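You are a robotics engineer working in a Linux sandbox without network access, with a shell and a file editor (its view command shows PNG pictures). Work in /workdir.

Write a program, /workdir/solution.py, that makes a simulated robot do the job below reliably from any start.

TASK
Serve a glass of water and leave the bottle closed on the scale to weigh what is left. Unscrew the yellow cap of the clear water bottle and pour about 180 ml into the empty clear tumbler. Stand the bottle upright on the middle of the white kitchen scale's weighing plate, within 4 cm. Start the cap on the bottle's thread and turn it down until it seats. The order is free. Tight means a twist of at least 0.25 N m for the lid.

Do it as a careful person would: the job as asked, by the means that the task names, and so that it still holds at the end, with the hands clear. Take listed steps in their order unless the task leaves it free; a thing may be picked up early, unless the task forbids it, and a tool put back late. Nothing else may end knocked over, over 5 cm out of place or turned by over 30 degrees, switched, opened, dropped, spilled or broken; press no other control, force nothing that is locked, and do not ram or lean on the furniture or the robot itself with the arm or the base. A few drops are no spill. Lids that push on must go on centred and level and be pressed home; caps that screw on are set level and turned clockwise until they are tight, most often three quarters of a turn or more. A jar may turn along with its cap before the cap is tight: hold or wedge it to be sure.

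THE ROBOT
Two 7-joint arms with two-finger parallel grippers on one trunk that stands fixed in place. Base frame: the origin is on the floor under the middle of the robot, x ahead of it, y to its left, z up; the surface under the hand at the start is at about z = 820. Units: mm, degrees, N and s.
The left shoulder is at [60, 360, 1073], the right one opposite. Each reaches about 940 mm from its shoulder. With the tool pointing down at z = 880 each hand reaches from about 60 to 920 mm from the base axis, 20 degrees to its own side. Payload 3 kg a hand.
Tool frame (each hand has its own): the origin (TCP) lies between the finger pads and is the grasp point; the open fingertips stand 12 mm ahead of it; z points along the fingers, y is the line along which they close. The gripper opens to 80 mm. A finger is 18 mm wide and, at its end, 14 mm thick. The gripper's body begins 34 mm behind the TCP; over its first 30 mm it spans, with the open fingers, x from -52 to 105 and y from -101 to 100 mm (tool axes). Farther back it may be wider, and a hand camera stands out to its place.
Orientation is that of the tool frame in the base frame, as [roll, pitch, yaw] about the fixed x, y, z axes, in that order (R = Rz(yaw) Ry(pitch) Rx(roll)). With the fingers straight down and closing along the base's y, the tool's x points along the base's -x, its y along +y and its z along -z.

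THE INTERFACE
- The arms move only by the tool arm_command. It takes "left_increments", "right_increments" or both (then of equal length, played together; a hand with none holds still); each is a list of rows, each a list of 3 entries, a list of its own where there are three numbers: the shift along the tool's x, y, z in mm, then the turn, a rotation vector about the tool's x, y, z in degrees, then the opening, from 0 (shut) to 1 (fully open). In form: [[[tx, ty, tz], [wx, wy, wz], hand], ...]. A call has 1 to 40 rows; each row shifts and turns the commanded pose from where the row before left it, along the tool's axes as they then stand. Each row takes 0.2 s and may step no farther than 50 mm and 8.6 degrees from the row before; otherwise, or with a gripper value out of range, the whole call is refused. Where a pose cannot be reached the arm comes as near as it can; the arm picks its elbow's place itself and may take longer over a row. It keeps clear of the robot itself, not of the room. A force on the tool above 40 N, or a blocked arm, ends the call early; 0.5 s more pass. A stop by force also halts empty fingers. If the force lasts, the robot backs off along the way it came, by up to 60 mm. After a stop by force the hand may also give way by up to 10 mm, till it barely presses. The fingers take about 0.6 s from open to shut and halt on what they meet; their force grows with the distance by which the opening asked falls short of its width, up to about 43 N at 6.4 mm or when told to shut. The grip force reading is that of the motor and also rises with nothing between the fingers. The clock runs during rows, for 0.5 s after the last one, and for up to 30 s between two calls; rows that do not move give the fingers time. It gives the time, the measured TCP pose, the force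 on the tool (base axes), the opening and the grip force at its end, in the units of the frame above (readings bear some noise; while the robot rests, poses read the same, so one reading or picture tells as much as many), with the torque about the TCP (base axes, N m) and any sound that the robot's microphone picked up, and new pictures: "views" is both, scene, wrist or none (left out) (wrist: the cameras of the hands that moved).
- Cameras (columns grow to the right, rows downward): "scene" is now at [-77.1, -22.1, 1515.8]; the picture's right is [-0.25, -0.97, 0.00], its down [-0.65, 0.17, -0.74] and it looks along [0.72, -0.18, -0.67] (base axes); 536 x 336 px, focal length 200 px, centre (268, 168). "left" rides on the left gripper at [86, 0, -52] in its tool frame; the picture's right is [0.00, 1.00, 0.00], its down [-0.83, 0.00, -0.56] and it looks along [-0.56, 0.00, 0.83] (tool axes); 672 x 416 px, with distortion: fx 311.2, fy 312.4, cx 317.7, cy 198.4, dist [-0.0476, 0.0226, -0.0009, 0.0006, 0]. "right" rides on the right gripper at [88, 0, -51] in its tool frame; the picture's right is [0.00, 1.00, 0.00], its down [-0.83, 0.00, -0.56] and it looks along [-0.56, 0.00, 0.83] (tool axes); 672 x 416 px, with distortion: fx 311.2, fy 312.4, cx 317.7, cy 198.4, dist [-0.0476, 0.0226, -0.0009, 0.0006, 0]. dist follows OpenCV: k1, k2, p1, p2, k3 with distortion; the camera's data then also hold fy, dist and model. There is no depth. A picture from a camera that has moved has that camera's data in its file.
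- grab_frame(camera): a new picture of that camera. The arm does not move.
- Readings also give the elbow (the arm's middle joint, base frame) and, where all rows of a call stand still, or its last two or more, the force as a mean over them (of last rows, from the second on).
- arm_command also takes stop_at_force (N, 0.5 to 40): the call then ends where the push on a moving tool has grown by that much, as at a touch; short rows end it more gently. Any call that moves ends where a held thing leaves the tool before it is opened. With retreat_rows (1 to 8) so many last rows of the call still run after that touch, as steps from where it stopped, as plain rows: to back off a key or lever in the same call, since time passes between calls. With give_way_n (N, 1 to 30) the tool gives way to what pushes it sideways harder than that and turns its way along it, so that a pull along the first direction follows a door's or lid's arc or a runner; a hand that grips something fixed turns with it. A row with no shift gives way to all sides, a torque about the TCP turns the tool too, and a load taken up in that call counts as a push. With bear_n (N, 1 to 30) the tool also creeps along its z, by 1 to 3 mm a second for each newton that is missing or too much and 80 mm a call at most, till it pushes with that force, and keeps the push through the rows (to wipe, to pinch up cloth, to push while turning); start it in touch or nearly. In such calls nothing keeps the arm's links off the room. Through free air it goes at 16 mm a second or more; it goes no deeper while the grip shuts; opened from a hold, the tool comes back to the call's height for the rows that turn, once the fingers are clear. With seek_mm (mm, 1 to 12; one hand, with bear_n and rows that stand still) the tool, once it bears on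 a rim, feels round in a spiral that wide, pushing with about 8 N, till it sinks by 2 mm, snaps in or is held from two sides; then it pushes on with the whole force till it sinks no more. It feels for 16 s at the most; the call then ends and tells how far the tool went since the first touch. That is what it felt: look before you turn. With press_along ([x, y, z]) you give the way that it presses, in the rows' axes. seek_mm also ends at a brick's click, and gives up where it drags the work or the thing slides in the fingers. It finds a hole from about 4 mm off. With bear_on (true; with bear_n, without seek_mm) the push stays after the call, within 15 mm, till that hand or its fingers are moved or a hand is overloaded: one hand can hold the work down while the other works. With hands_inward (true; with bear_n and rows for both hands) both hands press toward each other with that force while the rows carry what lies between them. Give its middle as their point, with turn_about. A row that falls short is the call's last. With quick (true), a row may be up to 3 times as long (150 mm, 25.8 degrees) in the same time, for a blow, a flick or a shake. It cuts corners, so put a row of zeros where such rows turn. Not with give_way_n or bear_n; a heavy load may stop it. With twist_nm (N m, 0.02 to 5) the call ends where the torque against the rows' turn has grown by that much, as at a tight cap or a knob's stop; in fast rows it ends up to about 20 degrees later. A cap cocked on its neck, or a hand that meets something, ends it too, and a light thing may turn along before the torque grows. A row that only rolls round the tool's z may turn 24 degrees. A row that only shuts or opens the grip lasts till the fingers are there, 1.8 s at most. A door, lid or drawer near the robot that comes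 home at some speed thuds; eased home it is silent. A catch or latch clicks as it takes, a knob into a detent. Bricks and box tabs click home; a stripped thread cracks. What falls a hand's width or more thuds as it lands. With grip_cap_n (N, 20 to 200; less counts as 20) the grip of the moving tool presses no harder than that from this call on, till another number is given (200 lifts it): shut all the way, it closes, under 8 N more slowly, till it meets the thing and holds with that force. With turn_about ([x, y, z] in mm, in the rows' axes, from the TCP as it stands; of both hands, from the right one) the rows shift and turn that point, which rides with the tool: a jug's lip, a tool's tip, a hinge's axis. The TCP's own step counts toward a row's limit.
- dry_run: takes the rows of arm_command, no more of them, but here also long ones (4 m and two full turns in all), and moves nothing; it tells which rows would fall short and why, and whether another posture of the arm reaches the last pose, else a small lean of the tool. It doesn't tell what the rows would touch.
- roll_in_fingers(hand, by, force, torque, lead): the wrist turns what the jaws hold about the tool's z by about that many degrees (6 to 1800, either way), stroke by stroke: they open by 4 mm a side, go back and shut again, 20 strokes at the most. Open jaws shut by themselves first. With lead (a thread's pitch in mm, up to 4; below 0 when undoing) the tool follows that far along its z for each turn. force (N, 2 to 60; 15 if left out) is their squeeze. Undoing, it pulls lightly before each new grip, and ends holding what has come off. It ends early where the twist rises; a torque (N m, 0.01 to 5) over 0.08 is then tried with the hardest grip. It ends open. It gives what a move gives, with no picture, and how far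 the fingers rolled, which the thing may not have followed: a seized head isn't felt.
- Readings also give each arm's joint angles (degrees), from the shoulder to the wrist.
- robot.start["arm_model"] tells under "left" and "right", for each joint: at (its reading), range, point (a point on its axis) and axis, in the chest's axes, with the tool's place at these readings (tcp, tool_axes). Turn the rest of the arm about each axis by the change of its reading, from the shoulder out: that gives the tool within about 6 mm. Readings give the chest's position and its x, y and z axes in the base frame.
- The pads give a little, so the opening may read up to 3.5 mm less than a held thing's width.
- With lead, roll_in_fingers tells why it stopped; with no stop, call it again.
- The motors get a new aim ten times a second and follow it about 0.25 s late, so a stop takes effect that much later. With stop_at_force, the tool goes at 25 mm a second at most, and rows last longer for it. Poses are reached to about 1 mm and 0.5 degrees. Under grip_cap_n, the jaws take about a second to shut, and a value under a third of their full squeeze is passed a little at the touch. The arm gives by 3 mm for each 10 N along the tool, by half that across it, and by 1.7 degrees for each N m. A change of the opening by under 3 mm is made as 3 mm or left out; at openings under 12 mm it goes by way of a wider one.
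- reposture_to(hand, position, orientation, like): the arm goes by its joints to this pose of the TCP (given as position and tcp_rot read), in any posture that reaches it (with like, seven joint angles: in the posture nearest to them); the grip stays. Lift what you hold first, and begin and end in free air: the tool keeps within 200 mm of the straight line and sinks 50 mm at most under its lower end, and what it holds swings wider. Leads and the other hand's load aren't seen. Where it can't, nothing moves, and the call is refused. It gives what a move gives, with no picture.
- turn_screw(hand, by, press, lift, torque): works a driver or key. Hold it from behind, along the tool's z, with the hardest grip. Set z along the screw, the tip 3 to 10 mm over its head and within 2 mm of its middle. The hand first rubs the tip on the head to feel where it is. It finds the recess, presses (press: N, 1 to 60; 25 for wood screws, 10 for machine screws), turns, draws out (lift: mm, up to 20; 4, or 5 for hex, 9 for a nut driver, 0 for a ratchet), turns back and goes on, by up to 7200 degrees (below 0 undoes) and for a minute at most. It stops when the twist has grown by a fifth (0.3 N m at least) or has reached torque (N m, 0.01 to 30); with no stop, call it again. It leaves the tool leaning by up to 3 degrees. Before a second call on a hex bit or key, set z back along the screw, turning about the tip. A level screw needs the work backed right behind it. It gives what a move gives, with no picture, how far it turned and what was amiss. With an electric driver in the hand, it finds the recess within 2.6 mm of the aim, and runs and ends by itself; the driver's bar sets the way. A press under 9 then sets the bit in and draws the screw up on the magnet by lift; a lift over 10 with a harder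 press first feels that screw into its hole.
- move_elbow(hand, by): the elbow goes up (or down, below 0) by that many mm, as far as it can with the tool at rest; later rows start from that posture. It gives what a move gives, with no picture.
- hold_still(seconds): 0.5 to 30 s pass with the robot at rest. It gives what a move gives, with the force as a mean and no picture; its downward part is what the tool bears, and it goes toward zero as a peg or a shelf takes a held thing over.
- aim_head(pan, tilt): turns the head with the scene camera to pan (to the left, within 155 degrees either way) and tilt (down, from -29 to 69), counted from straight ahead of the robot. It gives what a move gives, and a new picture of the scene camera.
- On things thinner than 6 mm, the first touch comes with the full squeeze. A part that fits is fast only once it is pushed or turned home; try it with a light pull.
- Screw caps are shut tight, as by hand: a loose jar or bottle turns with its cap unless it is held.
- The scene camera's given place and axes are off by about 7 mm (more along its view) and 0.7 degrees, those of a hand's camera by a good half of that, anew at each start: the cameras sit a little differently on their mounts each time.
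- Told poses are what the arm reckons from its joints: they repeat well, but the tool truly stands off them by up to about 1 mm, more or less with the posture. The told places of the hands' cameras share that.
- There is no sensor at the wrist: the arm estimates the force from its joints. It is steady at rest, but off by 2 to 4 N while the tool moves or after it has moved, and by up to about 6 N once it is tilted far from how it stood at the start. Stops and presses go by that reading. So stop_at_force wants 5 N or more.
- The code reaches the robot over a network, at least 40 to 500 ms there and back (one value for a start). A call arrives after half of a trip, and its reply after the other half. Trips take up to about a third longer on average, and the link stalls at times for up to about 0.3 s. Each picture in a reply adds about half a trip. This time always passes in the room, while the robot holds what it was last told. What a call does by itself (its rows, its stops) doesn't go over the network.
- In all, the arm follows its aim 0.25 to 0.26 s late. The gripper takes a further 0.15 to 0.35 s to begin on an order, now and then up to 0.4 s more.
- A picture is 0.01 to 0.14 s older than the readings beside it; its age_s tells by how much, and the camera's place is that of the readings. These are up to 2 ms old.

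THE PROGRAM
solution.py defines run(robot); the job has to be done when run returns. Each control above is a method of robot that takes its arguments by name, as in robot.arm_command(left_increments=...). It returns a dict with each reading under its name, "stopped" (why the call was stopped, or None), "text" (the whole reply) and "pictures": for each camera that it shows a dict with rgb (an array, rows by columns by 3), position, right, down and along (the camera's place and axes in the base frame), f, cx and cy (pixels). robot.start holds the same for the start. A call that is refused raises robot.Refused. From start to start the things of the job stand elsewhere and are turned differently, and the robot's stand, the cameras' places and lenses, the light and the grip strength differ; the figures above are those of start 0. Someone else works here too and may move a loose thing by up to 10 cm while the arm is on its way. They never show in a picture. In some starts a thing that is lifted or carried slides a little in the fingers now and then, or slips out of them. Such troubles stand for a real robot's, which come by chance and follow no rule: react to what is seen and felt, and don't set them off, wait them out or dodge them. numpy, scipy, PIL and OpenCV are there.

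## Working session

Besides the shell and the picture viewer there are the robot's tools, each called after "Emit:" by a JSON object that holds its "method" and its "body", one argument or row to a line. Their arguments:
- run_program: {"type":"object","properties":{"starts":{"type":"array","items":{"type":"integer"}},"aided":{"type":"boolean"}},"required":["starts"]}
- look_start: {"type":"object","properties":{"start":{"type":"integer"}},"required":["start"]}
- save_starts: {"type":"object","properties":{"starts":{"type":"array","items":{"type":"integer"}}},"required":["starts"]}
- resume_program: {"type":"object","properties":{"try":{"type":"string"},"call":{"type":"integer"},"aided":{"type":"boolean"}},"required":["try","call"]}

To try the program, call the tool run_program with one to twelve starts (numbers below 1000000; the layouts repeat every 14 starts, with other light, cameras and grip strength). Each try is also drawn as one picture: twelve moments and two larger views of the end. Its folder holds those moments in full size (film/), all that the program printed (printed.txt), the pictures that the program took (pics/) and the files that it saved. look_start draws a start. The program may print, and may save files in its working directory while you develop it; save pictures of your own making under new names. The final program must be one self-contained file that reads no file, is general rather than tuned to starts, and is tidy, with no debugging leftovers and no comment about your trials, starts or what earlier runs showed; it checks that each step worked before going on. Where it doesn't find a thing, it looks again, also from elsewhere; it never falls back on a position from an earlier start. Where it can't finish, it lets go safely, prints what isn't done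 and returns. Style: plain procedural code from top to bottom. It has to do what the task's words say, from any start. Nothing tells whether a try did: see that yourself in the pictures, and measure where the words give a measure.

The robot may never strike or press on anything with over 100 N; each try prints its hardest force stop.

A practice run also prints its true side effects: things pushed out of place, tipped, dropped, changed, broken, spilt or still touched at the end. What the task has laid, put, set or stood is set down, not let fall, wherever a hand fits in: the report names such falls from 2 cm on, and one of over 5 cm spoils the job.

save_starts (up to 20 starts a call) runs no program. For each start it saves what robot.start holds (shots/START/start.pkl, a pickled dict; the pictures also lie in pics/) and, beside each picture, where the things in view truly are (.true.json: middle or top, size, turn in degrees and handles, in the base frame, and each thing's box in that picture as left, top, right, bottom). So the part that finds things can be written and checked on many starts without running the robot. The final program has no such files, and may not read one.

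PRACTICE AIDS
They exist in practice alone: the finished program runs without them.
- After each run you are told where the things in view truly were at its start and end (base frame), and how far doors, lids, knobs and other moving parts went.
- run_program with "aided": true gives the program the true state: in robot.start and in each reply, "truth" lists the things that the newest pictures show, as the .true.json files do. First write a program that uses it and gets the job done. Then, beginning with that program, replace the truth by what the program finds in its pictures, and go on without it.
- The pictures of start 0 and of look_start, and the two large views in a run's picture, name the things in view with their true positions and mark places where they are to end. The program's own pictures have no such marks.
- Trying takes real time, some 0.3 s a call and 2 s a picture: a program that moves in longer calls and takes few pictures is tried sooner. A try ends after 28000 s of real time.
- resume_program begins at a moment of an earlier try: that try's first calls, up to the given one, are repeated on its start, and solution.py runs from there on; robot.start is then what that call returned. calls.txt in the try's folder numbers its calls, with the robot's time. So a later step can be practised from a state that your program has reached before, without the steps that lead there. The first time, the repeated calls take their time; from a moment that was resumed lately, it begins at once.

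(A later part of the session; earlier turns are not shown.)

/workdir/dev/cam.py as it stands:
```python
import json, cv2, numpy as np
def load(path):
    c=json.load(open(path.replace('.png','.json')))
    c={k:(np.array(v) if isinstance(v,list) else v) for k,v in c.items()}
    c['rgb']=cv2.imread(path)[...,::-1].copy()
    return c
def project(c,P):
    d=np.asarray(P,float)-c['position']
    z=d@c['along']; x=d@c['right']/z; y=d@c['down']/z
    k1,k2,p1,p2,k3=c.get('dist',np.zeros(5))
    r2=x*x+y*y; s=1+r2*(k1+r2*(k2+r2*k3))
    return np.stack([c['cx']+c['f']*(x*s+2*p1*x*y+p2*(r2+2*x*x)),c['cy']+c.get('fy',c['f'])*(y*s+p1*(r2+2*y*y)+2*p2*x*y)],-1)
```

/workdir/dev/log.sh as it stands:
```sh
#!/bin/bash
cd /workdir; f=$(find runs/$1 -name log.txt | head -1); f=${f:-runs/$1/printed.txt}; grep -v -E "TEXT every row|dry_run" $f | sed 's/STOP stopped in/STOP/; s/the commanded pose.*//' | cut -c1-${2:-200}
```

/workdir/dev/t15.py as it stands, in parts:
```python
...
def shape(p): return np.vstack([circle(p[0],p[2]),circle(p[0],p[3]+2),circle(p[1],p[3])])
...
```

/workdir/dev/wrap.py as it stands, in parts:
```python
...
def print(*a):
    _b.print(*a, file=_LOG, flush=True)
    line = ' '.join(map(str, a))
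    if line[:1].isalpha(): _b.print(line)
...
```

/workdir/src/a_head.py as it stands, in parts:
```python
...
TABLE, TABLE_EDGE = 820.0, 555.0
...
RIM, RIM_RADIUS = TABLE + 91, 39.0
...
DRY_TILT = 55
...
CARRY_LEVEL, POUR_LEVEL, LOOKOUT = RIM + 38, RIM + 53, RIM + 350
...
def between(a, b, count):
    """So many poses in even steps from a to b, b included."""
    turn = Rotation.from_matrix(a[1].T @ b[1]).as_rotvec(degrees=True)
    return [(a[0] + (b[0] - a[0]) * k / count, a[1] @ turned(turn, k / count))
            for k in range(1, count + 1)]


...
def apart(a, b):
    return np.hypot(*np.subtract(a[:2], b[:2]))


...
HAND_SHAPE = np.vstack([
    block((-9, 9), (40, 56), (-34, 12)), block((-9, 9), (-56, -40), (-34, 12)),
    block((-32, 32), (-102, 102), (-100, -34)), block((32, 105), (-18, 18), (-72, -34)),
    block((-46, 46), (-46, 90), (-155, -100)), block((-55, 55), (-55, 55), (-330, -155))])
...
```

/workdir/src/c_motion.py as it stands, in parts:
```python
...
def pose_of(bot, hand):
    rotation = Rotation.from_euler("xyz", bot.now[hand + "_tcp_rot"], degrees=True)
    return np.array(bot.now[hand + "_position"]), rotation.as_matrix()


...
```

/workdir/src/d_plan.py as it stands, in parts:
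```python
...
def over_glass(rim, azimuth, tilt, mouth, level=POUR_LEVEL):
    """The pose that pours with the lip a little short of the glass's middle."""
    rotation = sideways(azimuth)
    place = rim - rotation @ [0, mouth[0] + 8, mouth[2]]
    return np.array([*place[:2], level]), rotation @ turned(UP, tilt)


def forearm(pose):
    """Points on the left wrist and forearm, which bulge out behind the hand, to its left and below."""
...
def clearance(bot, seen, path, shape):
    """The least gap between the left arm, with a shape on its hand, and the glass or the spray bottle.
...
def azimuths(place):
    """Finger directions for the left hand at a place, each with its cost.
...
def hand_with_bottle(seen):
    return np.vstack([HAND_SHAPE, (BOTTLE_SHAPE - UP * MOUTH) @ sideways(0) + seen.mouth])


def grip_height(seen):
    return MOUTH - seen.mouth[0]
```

Emit:
{"method": "run_program", "body": {
  "starts": [100,101,102,103,104,105,106,107,108,109],
  "aided": true
}}

```text
start 100: the program ran to its end; ended at 151 s after 131 calls; force stops 0; side effects: none; picture: runs/024_start100/film.png
truly, at the start (base frame, mm): water bottle middle [756.0, 176.0, 926.0], turned 115.0 degrees; tumbler middle [798.0, 52.0, 866.0], turned 144.0 degrees; kitchen scale pan top [747.0, -180.0, 838.0], turned -90.0 degrees; lid middle [756.0, 176.0, 1030.0], turned 115.0 degrees; kitchen scale tare button middle [643.0, -235.0, 839.0], slid to -0.0 (shut 0.0, open 2.0); sponge middle [679.0, 320.0, 836.0]; kitchen scale middle [729.0, -180.0, 829.0], turned -90.0 degrees
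truly, at the end (base frame, mm): water bottle middle [746.0, -184.0, 944.0], turned 95.0 degrees; tumbler middle [798.0, 52.0, 866.0], turned 144.0 degrees; lid middle [746.0, -184.0, 1049.0], turned -142.0 degrees; kitchen scale middle [729.0, -180.0, 829.0], turned -90.0 degrees
truly, parts that move: kitchen scale tare button slides from 0 (shut) to 2 (open) mm: -0 at the start, -0 to -0 on the way, -0 at the end; spray bottle trigger turns from 0 (shut) to 20 (open) degrees: -0 at the start, -0 to -0 on the way, -0 at the end; top chest drawer slides from 0 (shut) to 343 (open) mm: 0 at the start, 0 to 0 on the way, 0 at the end; second chest drawer slides from 0 (shut) to 343 (open) mm: 0 at the start, 0 to 0 on the way, 0 at the end
MODE tight
The glass holds 178 ml.
Stopped: test.
Could not let go: the left hand did not get where it should (None).
Not done: closing the bottle; leaving it on the middle of the scale.

start 101: the program ran to its end; ended at 155 s after 130 calls; force stops 0; side effects: none; picture: runs/024_start101/film.png
truly, at the start (base frame, mm): water bottle middle [749.0, 194.0, 926.0], turned 120.0 degrees; tumbler middle [804.0, -12.0, 866.0], turned -111.0 degrees; kitchen scale pan top [747.0, -180.0, 838.0], turned -90.0 degrees; lid middle [749.0, 194.0, 1030.0], turned 120.0 degrees; spray bottle trigger middle [868.0, 471.0, 1045.0], turned to -0.0 degrees (shut 0.0, open 20.0); sponge middle [679.0, 320.0, 836.0]; kitchen scale tare button middle [643.0, -235.0, 839.0], slid to -0.0 (shut 0.0, open 2.0); kitchen scale middle [729.0, -180.0, 829.0], turned -90.0 degrees; spray bottle middle [849.0, 440.0, 955.0], turned -120.0 degrees
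truly, at the end (base frame, mm): water bottle middle [753.0, -188.0, 944.0], turned 95.0 degrees; tumbler middle [804.0, -12.0, 866.0], turned -111.0 degrees; kitchen scale pan top [747.0, -180.0, 838.0], turned -90.0 degrees; lid middle [753.0, -188.0, 1049.0], turned -136.0 degrees; kitchen scale middle [729.0, -180.0, 829.0], turned -90.0 degrees
truly, parts that move: spray bottle trigger turns from 0 (shut) to 20 (open) degrees: -0 at the start, -0 to -0 on the way, -0 at the end; kitchen scale tare button slides from 0 (shut) to 2 (open) mm: -0 at the start, -0 to -0 on the way, -0 at the end; top chest drawer slides from 0 (shut) to 343 (open) mm: 0 at the start, 0 to 0 on the way, 0 at the end; second chest drawer slides from 0 (shut) to 343 (open) mm: 0 at the start, 0 to 0 on the way, 0 at the end
MODE tight
The glass holds 177 ml.
Stopped: test.
Could not let go: the left hand did not get where it should (None).
Not done: closing the bottle; leaving it on the middle of the scale.

start 102: the program ran to its end; ended at 79 s after 61 calls; force stops 0; side effects: none; picture: runs/024_start102/film.png
truly, at the start (base frame, mm): water bottle middle [716.0, 173.0, 926.0], turned -29.0 degrees; tumbler middle [735.0, 40.0, 866.0], turned -167.0 degrees; kitchen scale pan top [747.0, -180.0, 838.0], turned -90.0 degrees; lid middle [716.0, 173.0, 1030.0], turned -29.0 degrees; kitchen scale tare button middle [643.0, -235.0, 839.0], slid to -0.0 (shut 0.0, open 2.0); kitchen scale middle [729.0, -180.0, 829.0], turned -90.0 degrees; sponge middle [679.0, 320.0, 836.0]; spray bottle trigger middle [868.0, 471.0, 1045.0], turned to -0.0 degrees (shut 0.0, open 20.0)
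truly, at the end (base frame, mm): water bottle middle [742.0, -179.0, 944.0], turned -41.0 degrees; tumbler middle [735.0, 40.0, 866.0], turned -167.0 degrees; lid middle [743.0, -179.0, 1051.0], turned -99.0 degrees; kitchen scale middle [729.0, -180.0, 829.0], turned -90.0 degrees
truly, parts that move: kitchen scale tare button slides from 0 (shut) to 2 (open) mm: -0 at the start, -0 to -0 on the way, -0 at the end; spray bottle trigger turns from 0 (shut) to 20 (open) degrees: -0 at the start, -0 to -0 on the way, -0 at the end; top chest drawer slides from 0 (shut) to 343 (open) mm: 0 at the start, 0 to 0 on the way, 0 at the end; second chest drawer slides from 0 (shut) to 343 (open) mm: 0 at the start, 0 to 0 on the way, 0 at the end
MODE thread
Stopped: test.
Could not let go: the left hand did not get where it should (None).
Not done: pouring the water; closing the bottle; leaving it on the middle of the scale.

start 103: the program ran to its end; ended at 136 s after 109 calls; force stops 1, the hardest at 40 N; side effects: water/cap is still touched; picture: runs/024_start103/film.png
truly, at the start (base frame, mm): water bottle middle [706.0, 152.0, 926.0], turned 69.0 degrees; tumbler middle [837.0, 129.0, 866.0], turned -110.0 degrees; kitchen scale pan top [747.0, -130.0, 838.0], turned -90.0 degrees; lid middle [706.0, 152.0, 1030.0], turned 69.0 degrees; kitchen scale tare button middle [643.0, -185.0, 839.0], slid to -0.0 (shut 0.0, open 2.0); kitchen scale middle [729.0, -130.0, 829.0], turned -90.0 degrees
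truly, at the end (base frame, mm): water bottle middle [750.0, -126.0, 944.0], turned 66.0 degrees; tumbler middle [837.0, 129.0, 866.0], turned -110.0 degrees; kitchen scale pan top [747.0, -130.0, 838.0], turned -90.0 degrees; lid middle [626.0, 32.0, 1144.0], turned -173.0 degrees; kitchen scale middle [729.0, -130.0, 829.0], turned -90.0 degrees; sponge middle [679.0, 370.0, 836.0]
truly, parts that move: kitchen scale tare button slides from 0 (shut) to 2 (open) mm: -0 at the start, -0 to -0 on the way, -0 at the end; top chest drawer slides from 0 (shut) to 343 (open) mm: 0 at the start, 0 to 0 on the way, 0 at the end; spray bottle trigger turns from 0 (shut) to 20 (open) degrees: -0 at the start, -0 to -0 on the way, -0 at the end; second chest drawer slides from 0 (shut) to 343 (open) mm: 0 at the start, 0 to 0 on the way, 0 at the end
MODE air
Stopped: test.
Could not let go: the right hand did not get where it should (None).
Could not let go: the right hand did not get where it should (stopped in row 12 (left hand): the force on the tool passed its limit at 40 N (the readings are from after the stop) (hand on the other arm); the commanded pose is now the measured one).
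Not done: pouring the water; closing the bottle; leaving it on the middle of the scale.

start 104: the program ran to its end; ended at 216 s after 142 calls; force stops 0; side effects: none; picture: runs/024_start104/film.png
truly, at the start (base frame, mm): water bottle middle [654.0, 185.0, 926.0], turned -79.0 degrees; tumbler middle [786.0, 119.0, 866.0], turned 108.0 degrees; kitchen scale pan top [747.0, -180.0, 838.0], turned -90.0 degrees; lid middle [654.0, 185.0, 1030.0], turned -79.0 degrees; spray bottle trigger middle [868.0, 471.0, 1045.0], turned to -0.0 degrees (shut 0.0, open 20.0); kitchen scale tare button middle [643.0, -235.0, 839.0], slid to -0.0 (shut 0.0, open 2.0); sponge middle [679.0, 320.0, 836.0]; kitchen scale middle [729.0, -180.0, 829.0], turned -90.0 degrees; spray bottle middle [849.0, 440.0, 955.0], turned -120.0 degrees
truly, at the end (base frame, mm): water bottle middle [750.0, -174.0, 944.0], turned -111.0 degrees; tumbler middle [786.0, 119.0, 866.0], turned 108.0 degrees; kitchen scale pan top [747.0, -180.0, 838.0], turned -90.0 degrees; lid middle [750.0, -174.0, 1049.0], turned 37.0 degrees; kitchen scale middle [729.0, -180.0, 829.0], turned -90.0 degrees
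truly, parts that move: spray bottle trigger turns from 0 (shut) to 20 (open) degrees: -0 at the start, -0 to -0 on the way, -0 at the end; kitchen scale tare button slides from 0 (shut) to 2 (open) mm: -0 at the start, -0 to -0 on the way, -0 at the end; top chest drawer slides from 0 (shut) to 343 (open) mm: 0 at the start, 0 to 0 on the way, 0 at the end; second chest drawer slides from 0 (shut) to 343 (open) mm: 0 at the start, 0 to 0 on the way, 0 at the end
MODE tight
The bottle slipped out of the fingers; looking for it.
The glass holds 183 ml.
Stopped: test.
Could not let go: the left hand did not get where it should (None).
Not done: closing the bottle; leaving it on the middle of the scale.

start 105: the program ran to its end; ended at 135 s after 141 calls; force stops 0; side effects: water/cap is still touched; picture: runs/024_start105/film.png
truly, at the start (base frame, mm): water bottle middle [808.0, 229.0, 926.0], turned -37.0 degrees; tumbler middle [942.0, 31.0, 866.0], turned -143.0 degrees; kitchen scale pan top [747.0, -180.0, 838.0], turned -90.0 degrees; lid middle [808.0, 229.0, 1030.0], turned -37.0 degrees; sponge middle [679.0, 320.0, 836.0]; spray bottle middle [849.0, 440.0, 955.0], turned -120.0 degrees; kitchen scale tare button middle [643.0, -235.0, 839.0], slid to -0.0 (shut 0.0, open 2.0); kitchen scale middle [729.0, -180.0, 829.0], turned -90.0 degrees
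truly, at the end (base frame, mm): water bottle middle [753.0, -177.0, 944.0], turned -32.0 degrees; tumbler middle [942.0, 31.0, 866.0], turned -143.0 degrees; kitchen scale pan top [747.0, -180.0, 838.0], turned -90.0 degrees; lid middle [666.0, -85.0, 1296.0], turned 61.0 degrees; sponge middle [679.0, 320.0, 836.0]
truly, parts that move: kitchen scale tare button slides from 0 (shut) to 2 (open) mm: -0 at the start, -0 to -0 on the way, -0 at the end; spray bottle trigger turns from 0 (shut) to 20 (open) degrees: -0 at the start, -0 to -0 on the way, -0 at the end; top chest drawer slides from 0 (shut) to 343 (open) mm: 0 at the start, 0 to 0 on the way, 0 at the end; second chest drawer slides from 0 (shut) to 343 (open) mm: 0 at the start, 0 to 0 on the way, 0 at the end
MODE air
Stopped: test.
Could not let go: there is no free place for the cap.
Not done: pouring the water; closing the bottle; leaving it on the middle of the scale.

start 106: the program ran to its end; ended at 91 s after 111 calls; force stops 0; side effects: water/cap is still touched; picture: runs/024_start106/film.png
truly, at the start (base frame, mm): water bottle middle [789.0, 122.0, 926.0], turned 20.0 degrees; tumbler middle [648.0, -13.0, 866.0], turned -97.0 degrees; kitchen scale pan top [747.0, -180.0, 838.0], turned -90.0 degrees; lid middle [789.0, 122.0, 1030.0], turned 20.0 degrees; kitchen scale tare button middle [643.0, -235.0, 839.0], slid to -0.0 (shut 0.0, open 2.0); kitchen scale middle [729.0, -180.0, 829.0], turned -90.0 degrees; sponge middle [679.0, 320.0, 836.0]; spray bottle trigger middle [868.0, 471.0, 1045.0], turned to -0.0 degrees (shut 0.0, open 20.0)
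truly, at the end (base frame, mm): water bottle middle [743.0, -178.0, 944.0], turned -6.0 degrees; tumbler middle [648.0, -13.0, 866.0], turned -97.0 degrees; kitchen scale pan top [747.0, -180.0, 838.0], turned -90.0 degrees; lid middle [686.0, -343.0, 1309.0], turned 169.0 degrees; sponge middle [679.0, 320.0, 836.0]
truly, parts that move: kitchen scale tare button slides from 0 (shut) to 2 (open) mm: -0 at the start, -0 to -0 on the way, -0 at the end; spray bottle trigger turns from 0 (shut) to 20 (open) degrees: -0 at the start, -0 to -0 on the way, -0 at the end; top chest drawer slides from 0 (shut) to 343 (open) mm: 0 at the start, 0 to 0 on the way, 0 at the end
MODE tilt
Stopped: the left hand has no clear way.
Could not let go: there is no free place for the cap.
Not done: pouring the water; closing the bottle; leaving it on the middle of the scale.

start 107: the program ran to its end; ended at 31 s after 23 calls; force stops 0; side effects: water/cap is still touched; picture: runs/024_start107/film.png
truly, at the start (base frame, mm): water bottle middle [826.0, 205.0, 926.0], turned -38.0 degrees; tumbler middle [781.0, 84.0, 866.0], turned 174.0 degrees; kitchen scale pan top [747.0, -180.0, 838.0], turned -90.0 degrees; lid middle [826.0, 205.0, 1030.0], turned -38.0 degrees; spray bottle trigger middle [868.0, 471.0, 1045.0], turned to -0.0 degrees (shut 0.0, open 20.0); sponge middle [679.0, 320.0, 836.0]; spray bottle middle [849.0, 440.0, 955.0], turned -120.0 degrees; kitchen scale tare button middle [643.0, -235.0, 839.0], slid to -0.0 (shut 0.0, open 2.0); kitchen scale middle [729.0, -180.0, 829.0], turned -90.0 degrees
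truly, at the end (base frame, mm): water bottle middle [814.0, 154.0, 1058.0], turned -62.0 degrees; tumbler middle [781.0, 84.0, 866.0], turned 174.0 degrees; kitchen scale pan top [747.0, -180.0, 838.0], turned -90.0 degrees; lid middle [816.0, 155.0, 1162.0], turned -62.0 degrees; spray bottle middle [849.0, 440.0, 955.0], turned -120.0 degrees; sponge middle [679.0, 320.0, 836.0]; kitchen scale tare button middle [643.0, -235.0, 839.0], slid to -0.0 (shut 0.0, open 2.0)
truly, parts that move: spray bottle trigger turns from 0 (shut) to 20 (open) degrees: -0 at the start, -0 to -0 on the way, -0 at the end; kitchen scale tare button slides from 0 (shut) to 2 (open) mm: -0 at the start, -0 to -0 on the way, -0 at the end; top chest drawer slides from 0 (shut) to 343 (open) mm: 0 at the start, 0 to 0 on the way, 0 at the end
MODE closedair
Stopped: test.
Could not let go: the left hand did not get where it should (None).
Not done: pouring the water; closing the bottle; leaving it on the middle of the scale.

start 108: the program ran to its end; ended at 124 s after 133 calls; force stops 1, the hardest at 53 N; side effects: water/cap is still touched; picture: runs/024_start108/film.png
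truly, at the start (base frame, mm): water bottle middle [761.0, 98.0, 926.0], turned -132.0 degrees; tumbler middle [826.0, -34.0, 866.0], turned -178.0 degrees; kitchen scale pan top [747.0, -180.0, 838.0], turned -90.0 degrees; lid middle [761.0, 98.0, 1030.0], turned -132.0 degrees; kitchen scale tare button middle [643.0, -235.0, 839.0], slid to -0.0 (shut 0.0, open 2.0); sponge middle [679.0, 320.0, 836.0]; kitchen scale middle [729.0, -180.0, 829.0], turned -90.0 degrees
truly, at the end (base frame, mm): water bottle middle [744.0, -178.0, 944.0], turned -126.0 degrees; tumbler middle [826.0, -34.0, 866.0], turned -178.0 degrees; kitchen scale pan top [747.0, -180.0, 838.0], turned -90.0 degrees; lid middle [616.0, 42.0, 1134.0], turned -4.0 degrees; sponge middle [679.0, 320.0, 836.0]; kitchen scale middle [729.0, -180.0, 829.0], turned -90.0 degrees; spray bottle middle [849.0, 440.0, 955.0], turned -120.0 degrees
truly, parts that move: kitchen scale tare button slides from 0 (shut) to 2 (open) mm: -0 at the start, -0 to -0 on the way, -0 at the end; spray bottle trigger turns from 0 (shut) to 20 (open) degrees: -0 at the start, -0 to -0 on the way, -0 at the end; top chest drawer slides from 0 (shut) to 343 (open) mm: 0 at the start, 0 to 0 on the way, 0 at the end; second chest drawer slides from 0 (shut) to 343 (open) mm: 0 at the start, 0 to 0 on the way, 0 at the end
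MODE air
Stopped: test.
Could not let go: the right hand did not get where it should (stopped in row 18 (right hand): the force on the tool passed its limit at 53 N (the readings are from after the stop) (hand on the other arm); the commanded pose is now the measured one).
Not done: pouring the water; closing the bottle; leaving it on the middle of the scale.

start 109: the program ran to its end; ended at 174 s after 130 calls; force stops 0; side effects: none; picture: runs/024_start109/film.png
truly, at the start (base frame, mm): water bottle middle [678.0, 178.0, 926.0], turned 90.0 degrees; tumbler middle [865.0, 21.0, 866.0], turned -113.0 degrees; kitchen scale pan top [747.0, -130.0, 838.0], turned -90.0 degrees; lid middle [678.0, 178.0, 1030.0], turned 90.0 degrees; sponge middle [679.0, 370.0, 836.0]; spray bottle trigger middle [868.0, 521.0, 1045.0], turned to -0.0 degrees (shut 0.0, open 20.0); kitchen scale tare button middle [643.0, -185.0, 839.0], slid to -0.0 (shut 0.0, open 2.0)
truly, at the end (base frame, mm): water bottle middle [750.0, -124.0, 944.0], turned 67.0 degrees; tumbler middle [865.0, 21.0, 866.0], turned -113.0 degrees; lid middle [750.0, -124.0, 1049.0], turned -162.0 degrees; kitchen scale middle [729.0, -130.0, 829.0], turned -90.0 degrees
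truly, parts that move: spray bottle trigger turns from 0 (shut) to 20 (open) degrees: -0 at the start, -0 to -0 on the way, -0 at the end; kitchen scale tare button slides from 0 (shut) to 2 (open) mm: -0 at the start, -0 to -0 on the way, -0 at the end; top chest drawer slides from 0 (shut) to 343 (open) mm: 0 at the start, 0 to 0 on the way, 0 at the end; second chest drawer slides from 0 (shut) to 343 (open) mm: 0 at the start, 0 to 0 on the way, 0 at the end
MODE tight
The glass holds 182 ml.
Stopped: test.
Could not let go: the left hand did not get where it should (None).
Not done: closing the bottle; leaving it on the middle of the scale.
```

```bash
cd /workdir && dev/log.sh 024_start106 200 | grep -v TRUE | sed -n '55,125p' | cut -c1-210; grep -h "CHOSE" runs/023_start134/log.txt runs/022_start120/log.txt
```

```text
 43 grab_frame R  
 44 arm R 9  t48.9 w84 p[746.9 -178.9 1096.1] e[179.8 0.1 84.6] F[-0.5 -0.8 -1.0] M[0.13 -0.13 0.37] g[60.7 80.0] q7 102.6
 45 grab_frame R  
   SEEN neck [ 744.6 -177.9  838. ] [ 745.5 -177.7  838. ]
 46 arm R 1  t49.8 w87 p[744.8 -178.3 1073.3] e[-179.8 -0.1 85.4] F[0.0 0.1 -0.5] M[-0.11 -0.18 0.23] g[60.7 80.0] q7 101.6
 47 arm R 1 {'grip_cap_n': 200} t51.2 w90 p[744.9 -178.1 1072.8] e[-179.7 -0.1 85.4] F[0.2 0.0 -0.6] M[-0.07 -0.24 0.19] g[60.7 48.0] q7 101.6
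 48 arm R 3  t52.4 w92 p[745.1 -177.5 1051.8] e[-179.7 -0.1 85.4] F[0.8 -0.9 0.0] M[0.07 0.06 0.28] g[60.7 48.0] q7 101.4
 49 arm R 1  t53.1 w94 p[745.2 -177.9 1052.2] e[-179.7 0.0 81.6] F[1.5 -0.3 -0.2] M[-0.04 0.0 0.22] g[60.7 48.0] q7 105.0
 50 arm R 1 {'grip_cap_n': 200} t54.3 w96 p[745.1 -177.7 1052.2] e[-179.7 0.0 81.6] F[1.0 -0.5 -0.3] M[-0.02 0.01 0.23] g[60.7 30.6] q7 105.0
 51 arm R 7  t56.3 w100 p[745.0 -177.8 1052.6] e[-179.6 -0.1 111.7] F[0.5 -1.1 0.0] M[-0.19 0.0 0.2] g[60.7 30.6] q7 76.5
 52 arm R 23  t61.4 w114 p[745.2 -177.5 1056.1] e[-179.8 0.1 22.2] F[0.4 -1.0 2.2] M[0.08 0.13 0.24] g[60.7 30.6] q7 -182.4
 53 arm R 5 {'stop_at_force': 8} t63.0 w118 p[744.7 -177.4 1069.0] e[-179.8 0.2 21.8] F[1.4 -0.5 -2.8] M[-0.03 0.06 0.27] g[60.7 30.6] q7 -182.0
 54 arm R 1  t63.7 w120 p[745.3 -177.7 1083.7] e[-179.8 0.2 21.7] F[1.5 -0.9 -2.3] M[0.02 0.14 0.16] g[60.7 30.6] q7 -182.1
 55 grab_frame R  
   SEEN cap [-0.4  0.  -0.4]
 56 arm R 2  t64.9 w124 p[744.7 -178.0 1118.2] e[-179.8 0.2 21.7] F[0.7 0.0 -2.5] M[-0.3 0.06 0.19] g[60.7 30.6] q7 -182.3
 57 arm R 6  t66.8 w128 p[744.9 -177.5 1118.7] e[180.0 -0.2 -105.0] F[1.7 -0.2 0.3] M[0.01 0.08 0.0] g[60.7 30.6] q7 -60.3
 59 arm R 6  t69.4 w135 p[585.4 -359.1 1213.9] e[179.8 3.8 -108.4] F[1.0 -0.5 -1.2] M[-0.13 -0.11 0.38] g[60.7 30.4] q7 -72.7
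 60 arm L 2  t70.4 w137 p[744.1 -177.8 946.0] e[-159.3 -89.6 -16.2] F[-1.6 3.1 -1.0] M[0.17 -0.19 -0.09] g[60.6 30.4] q7 -49.7
 61 arm L 4  t71.8 w141 p[743.2 -177.4 1041.4] e[-162.8 -89.5 -12.8] F[-1.9 -0.3 -6.4] M[0.11 -0.33 0.16] g[59.9 30.4] q7 -56.2
 63 arm R 5  t74.2 w147 p[684.8 -346.3 1270.2] e[179.9 36.1 -110.3] F[1.4 -0.2 -2.2] M[-0.01 -0.07 0.24] g[59.9 30.4] q7 -84.0
 64 grab_frame R  
   SEEN bottle's neck [97.8 -0.  -1.2]
 65 arm L 1  t75.1 w150 p[743.6 -177.4 1063.7] e[-164.9 -89.5 -10.6] F[-1.3 0.0 -3.6] M[0.04 0.06 0.04] g[59.9 30.4] q7 -57.9
Stopped: the left hand has no clear way.
 66 arm R 3  t76.4 w153 p[684.7 -347.2 1314.9] e[179.9 36.0 -110.4] F[0.9 -1.4 -2.4] M[0.2 -0.15 0.4] g[59.9 30.4] q7 -80.6
 67 arm L 3  t77.5 w156 p[742.5 -177.9 998.6] e[19.4 -90.0 165.1] F[-1.5 0.4 -2.1] M[-0.04 0.17 0.08] g[59.9 30.4] q7 -52.3
 68 arm L 21 {'stop_at_force': 5} t82.2 w167 p[742.4 -177.5 947.0] e[-124.3 -90.0 -51.3] F[-0.3 2.1 -2.5] M[-0.05 0.07 0.07] g[59.9 30.4] q7 -49.1
      STOP row 20 (left hand): the force on the tool changed by as much as was asked; 
 69 arm L 1 {'grip_cap_n': 30} t83.3 w169 p[742.5 -177.5 947.2] e[-112.3 -90.0 -63.2] F[-0.4 2.3 -0.1] M[0.09 -0.02 -0.12] g[79.9 30.4] q7 -49.2
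 70 arm L 3  t84.5 w171 p[682.8 -181.7 946.5] e[53.9 -90.0 130.5] F[0.9 0.3 -0.7] M[0.24 -0.01 0.07] g[79.9 30.4] q7 -44.5
 71 arm L 16  t88.3 w178 p[558.2 208.7 1180.5] e[-179.6 -75.1 19.7] F[-1.0 -0.1 -0.7] M[0.21 -0.11 -0.03] g[79.9 30.4] q7 -62.1
      TEXT right hand would fall short: row 1, 2, 3 (row 1: the arm is stretched; short by 215.0 mm and 16.0 degrees; no clear posture reaches the last pose from here)
      TEXT right hand would fall short: row 1, 2, 3 (row 1: the arm is stretched; short by 215.0 mm and 16.0 degrees; no clear posture reaches the last pose from here)
      TEXT right hand would fall short: row 1, 2, 3 (row 1: the arm is stretched; short by 197.0 mm and 15.0 degrees; no clear posture reaches the last pose from here)
      TEXT right hand would fall short: row 1, 2, 3 (row 1: the arm is stretched; short by 197.0 mm and 15.0 degrees; no clear posture reaches the last pose from here)
      TEXT right hand would fall short: row 1, 2, 3 (row 1: the arm is stretched; short by 201.0 mm and 15.0 degrees; no clear posture reaches the last pose from here)
      TEXT right hand would fall short: row 1, 2, 3 (row 1: the arm is stretched; short by 201.0 mm and 15.0 degrees; no clear posture reaches the last pose from here)
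      TEXT right hand would fall short: row 1, 2, 3 (row 1: the arm is stretched; short by 177.0 mm and 14.0 degrees; no clear posture reaches the last pose from here)
      TEXT right hand would fall short: row 1, 2, 3 (row 1: the arm is stretched; short by 177.0 mm and 14.0 degrees; no clear posture reaches the last pose from here)
      TEXT right hand would fall short: row 1, 2, 3 (row 1: the arm is stretched; short by 182.0 mm and 15.0 degrees; no clear posture reaches the last pose from here)
      TEXT right hand would fall short: row 1, 2, 3 (row 1: the arm is stretched; short by 182.0 mm and 15.0 degrees; no clear posture reaches the last pose from here)
      TEXT right hand would fall short: row 1, 2, 3 (row 1: the arm is stretched; short by 186.0 mm and 15.0 degrees; no clear posture reaches the last pose from here)
      TEXT right hand would fall short: row 1, 2, 3 (row 1: the arm is stretched; short by 186.0 mm and 15.0 degrees; no clear posture reaches the last pose from here)
      TEXT right hand would fall short: row 1, 2, 3 (row 1: the arm is stretched; short by 160.0 mm and 12.0 degrees; no clear posture reaches the last pose from here)
      TEXT right hand would fall short: row 1, 2, 3 (row 1: the arm is stretched; short by 160.0 mm and 12.0 degrees; no clear posture reaches the last pose from here)
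      TEXT right hand would fall short: row 1, 2, 3 (row 1: the arm is stretched; short by 162.0 mm and 13.0 degrees; no clear posture reaches the last pose from here)
      TEXT right hand would fall short: row 1, 2, 3 (row 1: the arm is stretched; short by 162.0 mm and 13.0 degrees; no clear posture reaches the last pose from here)
      TEXT right hand would fall short: row 1, 2, 3 (row 1: the arm is stretched; short by 141.0 mm and 11.0 degrees; no clear posture reaches the last pose from here)
      TEXT right hand would fall short: row 1, 2, 3 (row 1: the arm is stretched; short by 141.0 mm and 11.0 degrees; no clear posture reaches the last pose from here)
      TEXT right hand would fall short: row 1, 2, 3 (row 1: the arm is stretched; short by 169.0 mm and 14.0 degrees; no clear posture reaches the last pose from here)
      TEXT right hand would fall short: row 1, 2, 3 (row 1: the arm is stretched; short by 169.0 mm and 14.0 degrees; no clear posture reaches the last pose from here)
      TEXT right hand would fall short: row 1, 2, 3 (row 1: the arm is stretched; short by 174.0 mm and 15.0 degrees; no clear posture reaches the last pose from here)
      TEXT right hand would fall short: row 1, 2, 3 (row 1: the arm is stretched; short by 174.0 mm and 15.0 degrees; no clear posture reaches the last pose from here)
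      TEXT right hand would fall short: row 1, 2, 3 (row 1: the arm is stretched; short by 122.0 mm and 9.0 degrees; no clear posture reaches the last pose from here)
      TEXT right hand would fall short: row 1, 2, 3 (row 1: the arm is stretched; short by 122.0 mm and 9.0 degrees; no clear posture reaches the last pose from here)
      TEXT right hand would fall short: row 1, 2, 3 (row 1: the arm is stretched; short by 145.0 mm and 12.0 degrees; no clear posture reaches the last pose from here)
      TEXT right hand would fall short: row 1, 2, 3 (row 1: the arm is stretched; short by 145.0 mm and 12.0 degrees; no clear posture reaches the last pose from here)
      TEXT right hand would fall short: row 1, 2, 3 (row 1: the arm is stretched; short by 8.0 mm and 1.0 degrees; another posture of the arm reaches the last pose)
      TEXT right hand would fall short: row 1, 2, 3 (row 1: the arm is stretched; short by 8.0 mm and 1.0 degrees; another posture of the arm reaches the last pose)
      TEXT right hand would fall short: row 1, 2, 3 (row 1: the arm is stretched; short by 103.0 mm and 8.0 degrees; no clear posture reaches the last pose from here; it does with the tool turned by [
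      TEXT right hand would fall short: row 1, 2, 3 (row 1: the arm is stretched; short by 103.0 mm and 8.0 degrees; no clear posture reaches the last pose from here; it does with the tool turned by [
      TEXT right hand would fall short: row 1, 2, 3 (row 1: the arm is stretched; short by 24.0 mm and 2.0 degrees; another posture of the arm reaches the last pose)
      TEXT right hand would fall short: row 1, 2, 3 (row 1: the arm is stretched; short by 24.0 mm and 2.0 degrees; another posture of the arm reaches the last pose)
      TEXT right hand would fall short: row 1, 2, 3 (row 1: the arm is stretched; short by 82.0 mm and 7.0 degrees; no clear posture reaches the last pose from here; it does with the tool turned by [2
      TEXT right hand would fall short: row 1, 2, 3 (row 1: the arm is stretched; short by 82.0 mm and 7.0 degrees; no clear posture reaches the last pose from here; it does with the tool turned by [2
      TEXT right hand would fall short: row 1, 2, 3 (row 1: the arm is stretched; short by 148.0 mm and 12.0 degrees; no clear posture reaches the last pose from here)
      TEXT right hand would fall short: row 1, 2, 3 (row 1: the arm is stretched; short by 148.0 mm and 12.0 degrees; no clear posture reaches the last pose from here)
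      TEXT right hand would fall short: row 1, 2, 3 (row 1: the arm is stretched; short by 46.0 mm and 4.0 degrees; another posture of the arm reaches the last pose)
      TEXT right hand would fall short: row 1, 2, 3 (row 1: the arm is stretched; short by 46.0 mm and 4.0 degrees; another posture of the arm reaches the last pose)
      TEXT right hand would fall short: row 1, 2, 3 (row 1: the arm is stretched; short by 63.0 mm and 5.0 degrees; another posture of the arm reaches the last pose)
   CHOSE (np.float64(9.863196906865575), 209.0) 63.9
   CHOSE (array([ 746.5, -181. ,  838. ]), np.float64(-10.237665526264841)) 60.1
   CHOSE (np.float64(5.100791444263741), 95.0) 31.0
   CHOSE 5.297157876787178 19.4
   CHOSE (array([ 743.5, -179.5,  838. ]), np.float64(4.714242262163204)) 33.0
   CHOSE (np.float64(5.008649393509465), 95.0) 33.5
   CHOSE (np.float64(9.759741514842581), 209.0) 63.1
   CHOSE (array([ 748.5, -179.7,  838. ]), np.float64(-10.090604861231483)) 61.6
   CHOSE (np.float64(10.619226745914943), 95.0) 34.1
   CHOSE 5.532003027540469 15.1
   CHOSE (array([ 745.1, -182. ,  838. ]), np.float64(4.653889628722503)) 35.4
   CHOSE (np.float64(4.707048442819428), 95.0) 34.8
```

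```bash
cd /workdir && for s in 100 107 103; do echo == $s; grep -v TRUE runs/024_start$s/log.txt | awk '/^Stopped/{f=1} f' | cut -c1-330; done
```

```text
== 100
Stopped: test.
126 arm R 1 {'grip_cap_n': 200} t143.9 w490 p[746.3 -184.0 1053.7] e[179.8 0.1 -142.3] F[-1.6 0.8 1.0] M[-0.07 -0.31 -0.09] g[58.9 48.5] q7 -25.7
127 arm R 3  t145.1 w491 p[746.0 -184.1 1098.2] e[179.8 0.2 -142.3] F[-0.5 2.7 -0.1] M[-0.35 0.05 -0.04] g[58.9 48.5] q7 -25.5
128 arm L 7 {'stop_at_force': 5} t146.5 w494 p[744.1 -184.4 933.2] e[-35.0 -89.8 -155.1] F[2.6 2.9 1.4] M[0.05 0.32 0.25] g[58.9 48.5] q7 -37.5
      STOP stopped in row 4 (left hand): the force on the tool changed by as much as was asked; the commanded pose now lies on the row's line, as far along as th
129 arm L 1 {'grip_cap_n': 30} t147.7 w495 p[744.1 -184.4 933.3] e[-30.5 -89.7 -159.7] F[2.5 2.7 1.9] M[0.05 0.3 0.25] g[80.0 48.5] q7 -37.5
130 arm L 4  t149.1 w497 p[684.6 -173.4 932.6] e[-30.9 -89.7 -159.3] F[4.5 3.6 2.8] M[0.0 0.3 0.07] g[80.0 48.5] q7 -32.3
131 arm L 15  t150.8 w500 p[684.6 -174.0 1144.8] e[115.4 -88.5 54.4] F[2.3 2.0 -21.4] M[-0.99 0.93 -0.08] g[79.8 48.5] q7 -48.7
      TEXT left hand out of reach, approached as far as the arm can: row 6 (row 6: the arm would meet the other arm; short by 27.0 mm and 0.0 degrees)
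Could not let go: the left hand did not get where it should (None).
Not done: closing the bottle; leaving it on the middle of the scale.
== 107
Stopped: test.
 21 arm R 1 {'grip_cap_n': 200} t24.7 w43 p[586.4 -362.7 1214.2] e[-180.0 3.9 -108.2] F[-2.3 -0.4 -1.2] M[0.16 -0.32 -0.04] g[30.6 48.0] q7 -73.3
 22 arm R 3  t25.9 w46 p[586.2 -362.8 1259.5] e[-180.0 3.9 -108.2] F[-1.1 0.1 -0.7] M[0.31 -0.34 -0.26] g[30.6 48.0] q7 -73.1
 23 arm L 21  t31.0 w56 p[814.7 155.7 1160.0] e[-151.0 -89.7 -39.0] F[0.3 -4.6 -4.5] M[0.14 0.05 0.65] g[30.6 48.0] q7 -53.8
      TEXT left hand out of reach, approached as far as the arm can: row 19 (row 19: joint 5 at its end (1 is at the shoulder); short by 11.0 mm and 0.0 degrees)
Could not let go: the left hand did not get where it should (None).
Not done: pouring the water; closing the bottle; leaving it on the middle of the scale.
== 103
Stopped: test.
 87 arm R 3  t112.2 w394 p[756.6 -58.3 1254.7] e[179.9 19.7 -112.8] F[0.4 0.8 -1.3] M[-0.19 -0.02 -0.16] g[59.2 30.5] q7 -44.5
      TEXT right hand out of reach, approached as far as the arm can: row 2 (row 2: the arm is stretched; short by 16.0 mm and 0.0 degrees)
Could not let go: the right hand did not get where it should (None).
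 88 arm L 20  t117.3 w404 p[743.2 -128.1 1048.4] e[-65.5 -89.9 -94.1] F[2.0 -0.8 -7.3] M[-0.07 -0.36 0.31] g[58.8 30.5] q7 -59.9
 89 arm L 3  t118.6 w407 p[743.7 -128.4 982.5] e[-33.4 -89.8 -126.2] F[-1.1 -1.7 -7.2] M[0.02 -0.39 0.22] g[58.8 30.5] q7 -55.6
 90 arm L 21 {'stop_at_force': 5} t122.6 w413 p[744.4 -128.7 941.3] e[115.1 -89.7 85.3] F[0.2 -1.8 -7.1] M[0.0 -0.31 0.41] g[58.8 30.5] q7 -53.2
      STOP stopped in row 17 (left hand): the force on the tool changed by as much as was asked; the commanded pose now lies on the row's line, as far along as t
 91 arm L 1 {'grip_cap_n': 30} t123.7 w415 p[744.5 -128.7 941.6] e[111.8 -89.7 88.6] F[-0.3 -1.4 -5.7] M[0.01 -0.4 0.33] g[79.8 30.5] q7 -53.2
 92 arm L 3  t125.2 w417 p[687.9 -149.3 940.9] e[101.2 -89.7 98.9] F[1.2 -0.5 -5.8] M[0.02 -0.35 0.34] g[79.8 30.5] q7 -50.0
 93 arm L 15  t128.8 w422 p[558.9 210.4 1178.2] e[179.8 -75.3 20.1] F[0.0 -1.2 -4.9] M[-0.02 -0.4 0.18] g[79.8 30.5] q7 -61.1
 94 dry_run R 3 
      TEXT right hand would fall short: row 2 (row 2: the arm would meet the other arm; short by 190.0 mm and 0.0 degrees; another posture of the arm reaches the last pose)
 95 dry_run R 3 
      TEXT right hand would fall short: row 2 (row 2: the arm would meet the other arm; short by 190.0 mm and 0.0 degrees; another posture of the arm reaches the last pose)
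 96 dry_run R 3 
      TEXT right hand would fall short: row 1, 2, 3 (row 1: the arm is stretched; short by 11.0 mm and 1.0 degrees; another posture of the arm reaches the last pose)
 97 dry_run R 3 
      TEXT right hand would fall short: row 1, 2, 3 (row 1: the arm is stretched; short by 11.0 mm and 1.0 degrees; another posture of the arm reaches the last pose)
 98 dry_run R 3 
      TEXT right hand would fall short: row 2, 3 (row 2: the arm would meet the other arm; short by 236.0 mm and 0.0 degrees; another posture of the arm reaches the last pose)
 99 dry_run R 3 
      TEXT right hand would fall short: row 2, 3 (row 2: the arm would meet the other arm; short by 236.0 mm and 0.0 degrees; another posture of the arm reaches the last pose)
100 dry_run R 3 
      TEXT right hand would fall short: row 2, 3 (row 2: the arm would meet the other arm; short by 245.0 mm and 0.0 degrees; another posture of the arm reaches the last pose)
101 dry_run R 3 
      TEXT right hand would fall short: row 2, 3 (row 2: the arm would meet the other arm; short by 245.0 mm and 0.0 degrees; another posture of the arm reaches the last pose)
102 dry_run R 3 
      TEXT right hand would fall short: row 2, 3 (row 2: the arm would meet the other arm; short by 238.0 mm and 0.0 degrees; another posture of the arm reaches the last pose)
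103 dry_run R 3 
      TEXT right hand would fall short: row 2, 3 (row 2: the arm would meet the other arm; short by 238.0 mm and 0.0 degrees; another posture of the arm reaches the last pose)
104 dry_run R 3 
      TEXT right hand would fall short: row 2, 3 (row 2: the arm would meet the other arm; short by 247.0 mm and 0.0 degrees; another posture of the arm reaches the last pose)
105 dry_run R 3 
      TEXT right hand would fall short: row 2, 3 (row 2: the arm would meet the other arm; short by 247.0 mm and 0.0 degrees; another posture of the arm reaches the last pose)
106 dry_run R 3 
      TEXT right hand would fall short: row 2, 3 (row 2: the arm would meet the other arm; short by 240.0 mm and 0.0 degrees; another posture of the arm reaches the last pose)
107 dry_run R 3 
      TEXT right hand would fall short: row 2, 3 (row 2: the arm would meet the other arm; short by 240.0 mm and 0.0 degrees; another posture of the arm reaches the last pose)
108 dry_run R 3 
      TEXT every row is in reach
109 arm R 27  t135.6 w433 p[625.6 32.0 1147.5] e[179.7 3.3 -131.0] F[1.6 -0.8 2.3] M[-0.24 0.16 0.07] g[79.8 30.5] q7 -4.4
      STOP stopped in row 12 (left hand): the force on the tool passed its limit at 40 N (the readings are from after the stop) (hand on the other arm); the comm
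      TEXT stops so far: 1, the hardest at 40 N
Could not let go: the right hand did not get where it should (stopped in row 12 (left hand): the force on the tool passed its limit at 40 N (the readings are from after the stop) (hand on the other arm); the commanded pose is now the measured one).
Not done: pouring the water; closing the bottle; leaving it on the middle of the scale.
```

```bash
cd /workdir && grep -E "SEEN|CHOSE" runs/024_start106/log.txt | cut -c1-170; cat dev/base.py dev/data.py | head -60
```

```text
   SEEN [793.3 123.  820. ] [646. -16. 911.] [ 744.9 -179.2  838. ] [ 842.  442. 1025.]
   CHOSE (np.float64(10.090194793420544), 209.0) 64.2
   SEEN bottle [789.9 122.6 820. ] glass None
   SEEN bottle [790.2 122.9 820. ] glass None
   CHOSE (array([ 744.9, -179.2,  838. ]), np.float64(-10.213250104555229)) 62.3
   SEEN scale (array([ 640., -184.,  838.]), array([[ 1., -0.,  0.],
   SEEN bottle [ 742.5 -182.7  838. ]
   SEEN bottle [ 742.3 -182.8  838. ]
   CHOSE (np.float64(4.495993161130535), 95.0) 31.9
   SEEN bottle [ 746.2 -179.4  838. ] glass None
   SEEN bottle [ 746.2 -178.6  838. ] glass None
   SEEN neck [ 744.6 -177.9  838. ] [ 745.5 -177.7  838. ]
   SEEN cap [-0.4  0.  -0.4]
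   SEEN bottle's neck [97.8 -0.  -1.2]
import sys,glob,pickle,json,re; sys.path.insert(0,'/workdir/dev')
from cam import load
SRC=open('/workdir/src/a_head.py').read()+open('/workdir/src/b_vision.py').read()
exec(SRC)
np.set_printoptions(precision=1,suppress=True,linewidth=200)
def mounts(n):
    s=pickle.load(open(f'/workdir/shots/{n}/start.pkl','rb'))
    return {h:mounting_error(s['pictures'][h],(np.array(s[h+'_position']),Rotation.from_euler('xyz',s[h+'_tcp_rot'],degrees=True).as_matrix())) for h in('left','right')}
from base import *
import os
def records(d):
    """One record per picture that a run took."""
    s=int(d.rstrip('/').split('start')[1])
    f=d+'/log.txt' if os.path.exists(d+'/log.txt') else d+'/printed.txt'
    lines=open(f).read().split('\n')
    mt=next((eval(l[8:]) for l in lines if l.startswith('   MOUNT')),None)
    mt={h:np.array(m) for h,m in mt.items()} if mt else mounts(s)
    pics=[p for p in sorted(glob.glob(d+'/pics/*.png')) if '/000_' not in p]
    T={};P={};out=[];k=0;pend=None
    for l in lines:
        m=re.match(r'\s+TRUE ([a-z ]+) (\[.*\]) (\S+) (\S+)',l)
        if m:
            T[m[1]]=(np.array(eval(m[2])),eval(m[3]),eval(m[4]))
            if pend is not None: pend['T']=dict(T)
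            continue
        m=re.match(r'\s*(\d+) (\w+) ([LR]) .*',l)
        if m:
            pend=None
            h='left' if m[3]=='L' else 'right'
            q=re.search(r' p\[(.*?)\] e\[(.*?)\].* g\[(.*?)\]',l)
            if q:
                P[h]=(np.array(q[1].split(),float),Rotation.from_euler('xyz',np.array(q[2].split(),float),degrees=True).as_matrix()); P['g']=np.array(q[3].split(),float)
            if m[2]=='grab_frame':
                pend=dict(n=int(m[1]),hand=h,file=pics[k],T=dict(T),P=dict(P),mount=mt[h],start=s,after=[]); out.append(pend); k+=1
        elif pend is not None: pend['after'].append(l.strip())
    return out
def cam_of(r): return developed(load(r['file']),r['mount'])
```

```bash
cd /workdir && cat > /tmp/gap.py <<'EOF'
import sys
exec(''.join(open('/workdir/src/'+n).read() for n in ('a_head.py','b_vision.py','c_motion.py','d_plan.py')))
np.set_printoptions(precision=1,suppress=True,linewidth=200)
def parts(bot,seen,path,shape):
    ends=[pose_of(bot,'left'),*path]
    res=[]
    for a,b in zip(ends,path):
        poses=between(a,b,2+int(apart(a[0],b[0])/50))
        arm=np.vstack([forearm(p) for p in poses]); hand=np.vstack([p+HAND_SHAPE@r.T for p,r in poses]); bot_=np.vstack([p+shape[len(HAND_SHAPE):]@r.T for p,r in poses])
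        low=arm[arm[:,0]>TABLE_EDGE][:,2].min()-TABLE if (arm[:,0]>TABLE_EDGE).any() else 999
        g=[]
        for pts in (arm,hand,bot_):
            out=np.stack([np.hypot(*(pts-seen.glass)[:,:2].T)-40,pts[:,2]-RIM-1]); g.append(round((np.hypot(*np.maximum(out,0))+np.minimum(out.max(0),0)).min()))
        res.append((round(low),g))
    return res
bot=SimpleNamespace(now={'left_position':[743.6,-177.4,1063.7],'left_tcp_rot':[-164.9,-89.5,-10.6]})
for mx in (118,108,98,88):
    seen=SimpleNamespace(glass=np.array([646,-16,911.]),spray=np.array([842,442,1025.]),mouth=np.array([mx,0,-1.2]))
    print('mouth',mx)
    for az,c in azimuths(seen.glass+[0,128,0])[::2]:
        high=CARRY_LEVEL+grip_height(seen)
        path=[over_glass(seen.glass,az,t,seen.mouth,high if t<DRY_TILT else POUR_LEVEL) for t in (0,30,55,87.7)]
        print(round(az),round(clearance(bot,seen,path,hand_with_bottle(seen)),1),parts(bot,seen,path,hand_with_bottle(seen)))
EOF
python /tmp/gap.py
```

```text
mouth 118
-5 12.7 [(198, [110, 95, 43]), (999, [255, 58, 86]), (999, [206, 13, 60]), (999, [206, 31, 42])]
5 12.7 [(195, [112, 98, 42]), (999, [256, 58, 86]), (999, [208, 13, 60]), (999, [208, 31, 42])]
15 12.7 [(210, [114, 100, 42]), (999, [258, 58, 86]), (999, [209, 13, 60]), (999, [209, 31, 42])]
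25 12.7 [(239, [116, 100, 42]), (999, [257, 58, 86]), (999, [210, 13, 60]), (999, [210, 31, 42])]
35 12.7 [(267, [118, 100, 42]), (999, [256, 58, 86]), (999, [212, 13, 60]), (999, [212, 31, 42])]
45 12.7 [(297, [120, 100, 42]), (999, [257, 58, 86]), (999, [213, 13, 60]), (999, [213, 31, 42])]
55 12.7 [(999, [123, 100, 42]), (999, [257, 58, 86]), (999, [212, 13, 60]), (999, [212, 31, 42])]
65 12.7 [(999, [126, 100, 42]), (999, [256, 58, 86]), (999, [212, 13, 60]), (999, [212, 31, 42])]
mouth 108
-5 5.3 [(199, [111, 101, 39]), (999, [258, 65, 79]), (999, [201, 5, 54]), (999, [201, 22, 41])]
5 5.3 [(197, [114, 103, 39]), (999, [258, 65, 79]), (999, [202, 5, 54]), (999, [202, 22, 41])]
15 5.3 [(211, [115, 105, 39]), (999, [260, 65, 79]), (999, [203, 5, 54]), (999, [203, 22, 41])]
25 5.3 [(239, [116, 108, 39]), (999, [259, 65, 79]), (999, [205, 5, 54]), (999, [205, 22, 41])]
35 5.3 [(268, [118, 110, 39]), (999, [257, 65, 79]), (999, [206, 5, 54]), (999, [206, 22, 41])]
45 5.3 [(298, [121, 110, 39]), (999, [257, 65, 79]), (999, [207, 5, 54]), (999, [207, 22, 41])]
55 5.3 [(999, [126, 110, 39]), (999, [256, 65, 79]), (999, [206, 5, 54]), (999, [206, 22, 41])]
65 5.3 [(999, [129, 110, 39]), (999, [254, 65, 79]), (999, [206, 5, 54]), (999, [206, 22, 41])]
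mouth 98
-5 -0.9 [(200, [112, 106, 37]), (999, [261, 74, 73]), (999, [196, -1, 49]), (999, [196, 14, 41])]
5 -0.9 [(198, [115, 107, 37]), (999, [261, 74, 73]), (999, [197, -1, 49]), (999, [197, 14, 41])]
15 -0.9 [(212, [117, 109, 37]), (999, [262, 74, 73]), (999, [198, -1, 49]), (999, [198, 14, 41])]
25 -0.9 [(271, [119, 113, 37]), (999, [259, 74, 73]), (999, [199, -1, 49]), (999, [199, 14, 41])]
35 -0.9 [(300, [121, 117, 37]), (999, [257, 74, 73]), (999, [201, -1, 49]), (999, [201, 14, 41])]
45 -0.9 [(999, [123, 120, 37]), (999, [256, 74, 73]), (999, [201, -1, 49]), (999, [201, 14, 41])]
55 -0.9 [(999, [126, 120, 37]), (999, [256, 74, 73]), (999, [201, -1, 49]), (999, [201, 14, 41])]
65 -0.9 [(999, [129, 120, 37]), (999, [254, 74, 73]), (999, [201, -1, 49]), (999, [201, 14, 41])]
mouth 88
-5 -5.3 [(201, [113, 110, 32]), (999, [265, 83, 66]), (999, [192, -5, 43]), (999, [192, 7, 41])]
5 -5.3 [(199, [115, 111, 31]), (999, [264, 83, 66]), (999, [193, -5, 43]), (999, [193, 7, 41])]
15 -5.3 [(213, [118, 113, 31]), (999, [262, 83, 66]), (999, [193, -5, 43]), (999, [193, 7, 41])]
25 -5.3 [(272, [119, 116, 31]), (999, [259, 83, 66]), (999, [194, -5, 43]), (999, [194, 7, 41])]
35 -5.3 [(301, [121, 120, 31]), (999, [256, 83, 66]), (999, [196, -5, 43]), (999, [196, 7, 41])]
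45 -5.3 [(300, [123, 122, 31]), (999, [255, 83, 66]), (999, [196, -5, 43]), (999, [196, 7, 41])]
55 -5.3 [(999, [126, 122, 31]), (999, [253, 83, 66]), (999, [195, -5, 43]), (999, [195, 7, 41])]
65 -5.3 [(999, [130, 122, 32]), (999, [251, 83, 66]), (999, [196, -5, 43]), (999, [196, 7, 41])]
```

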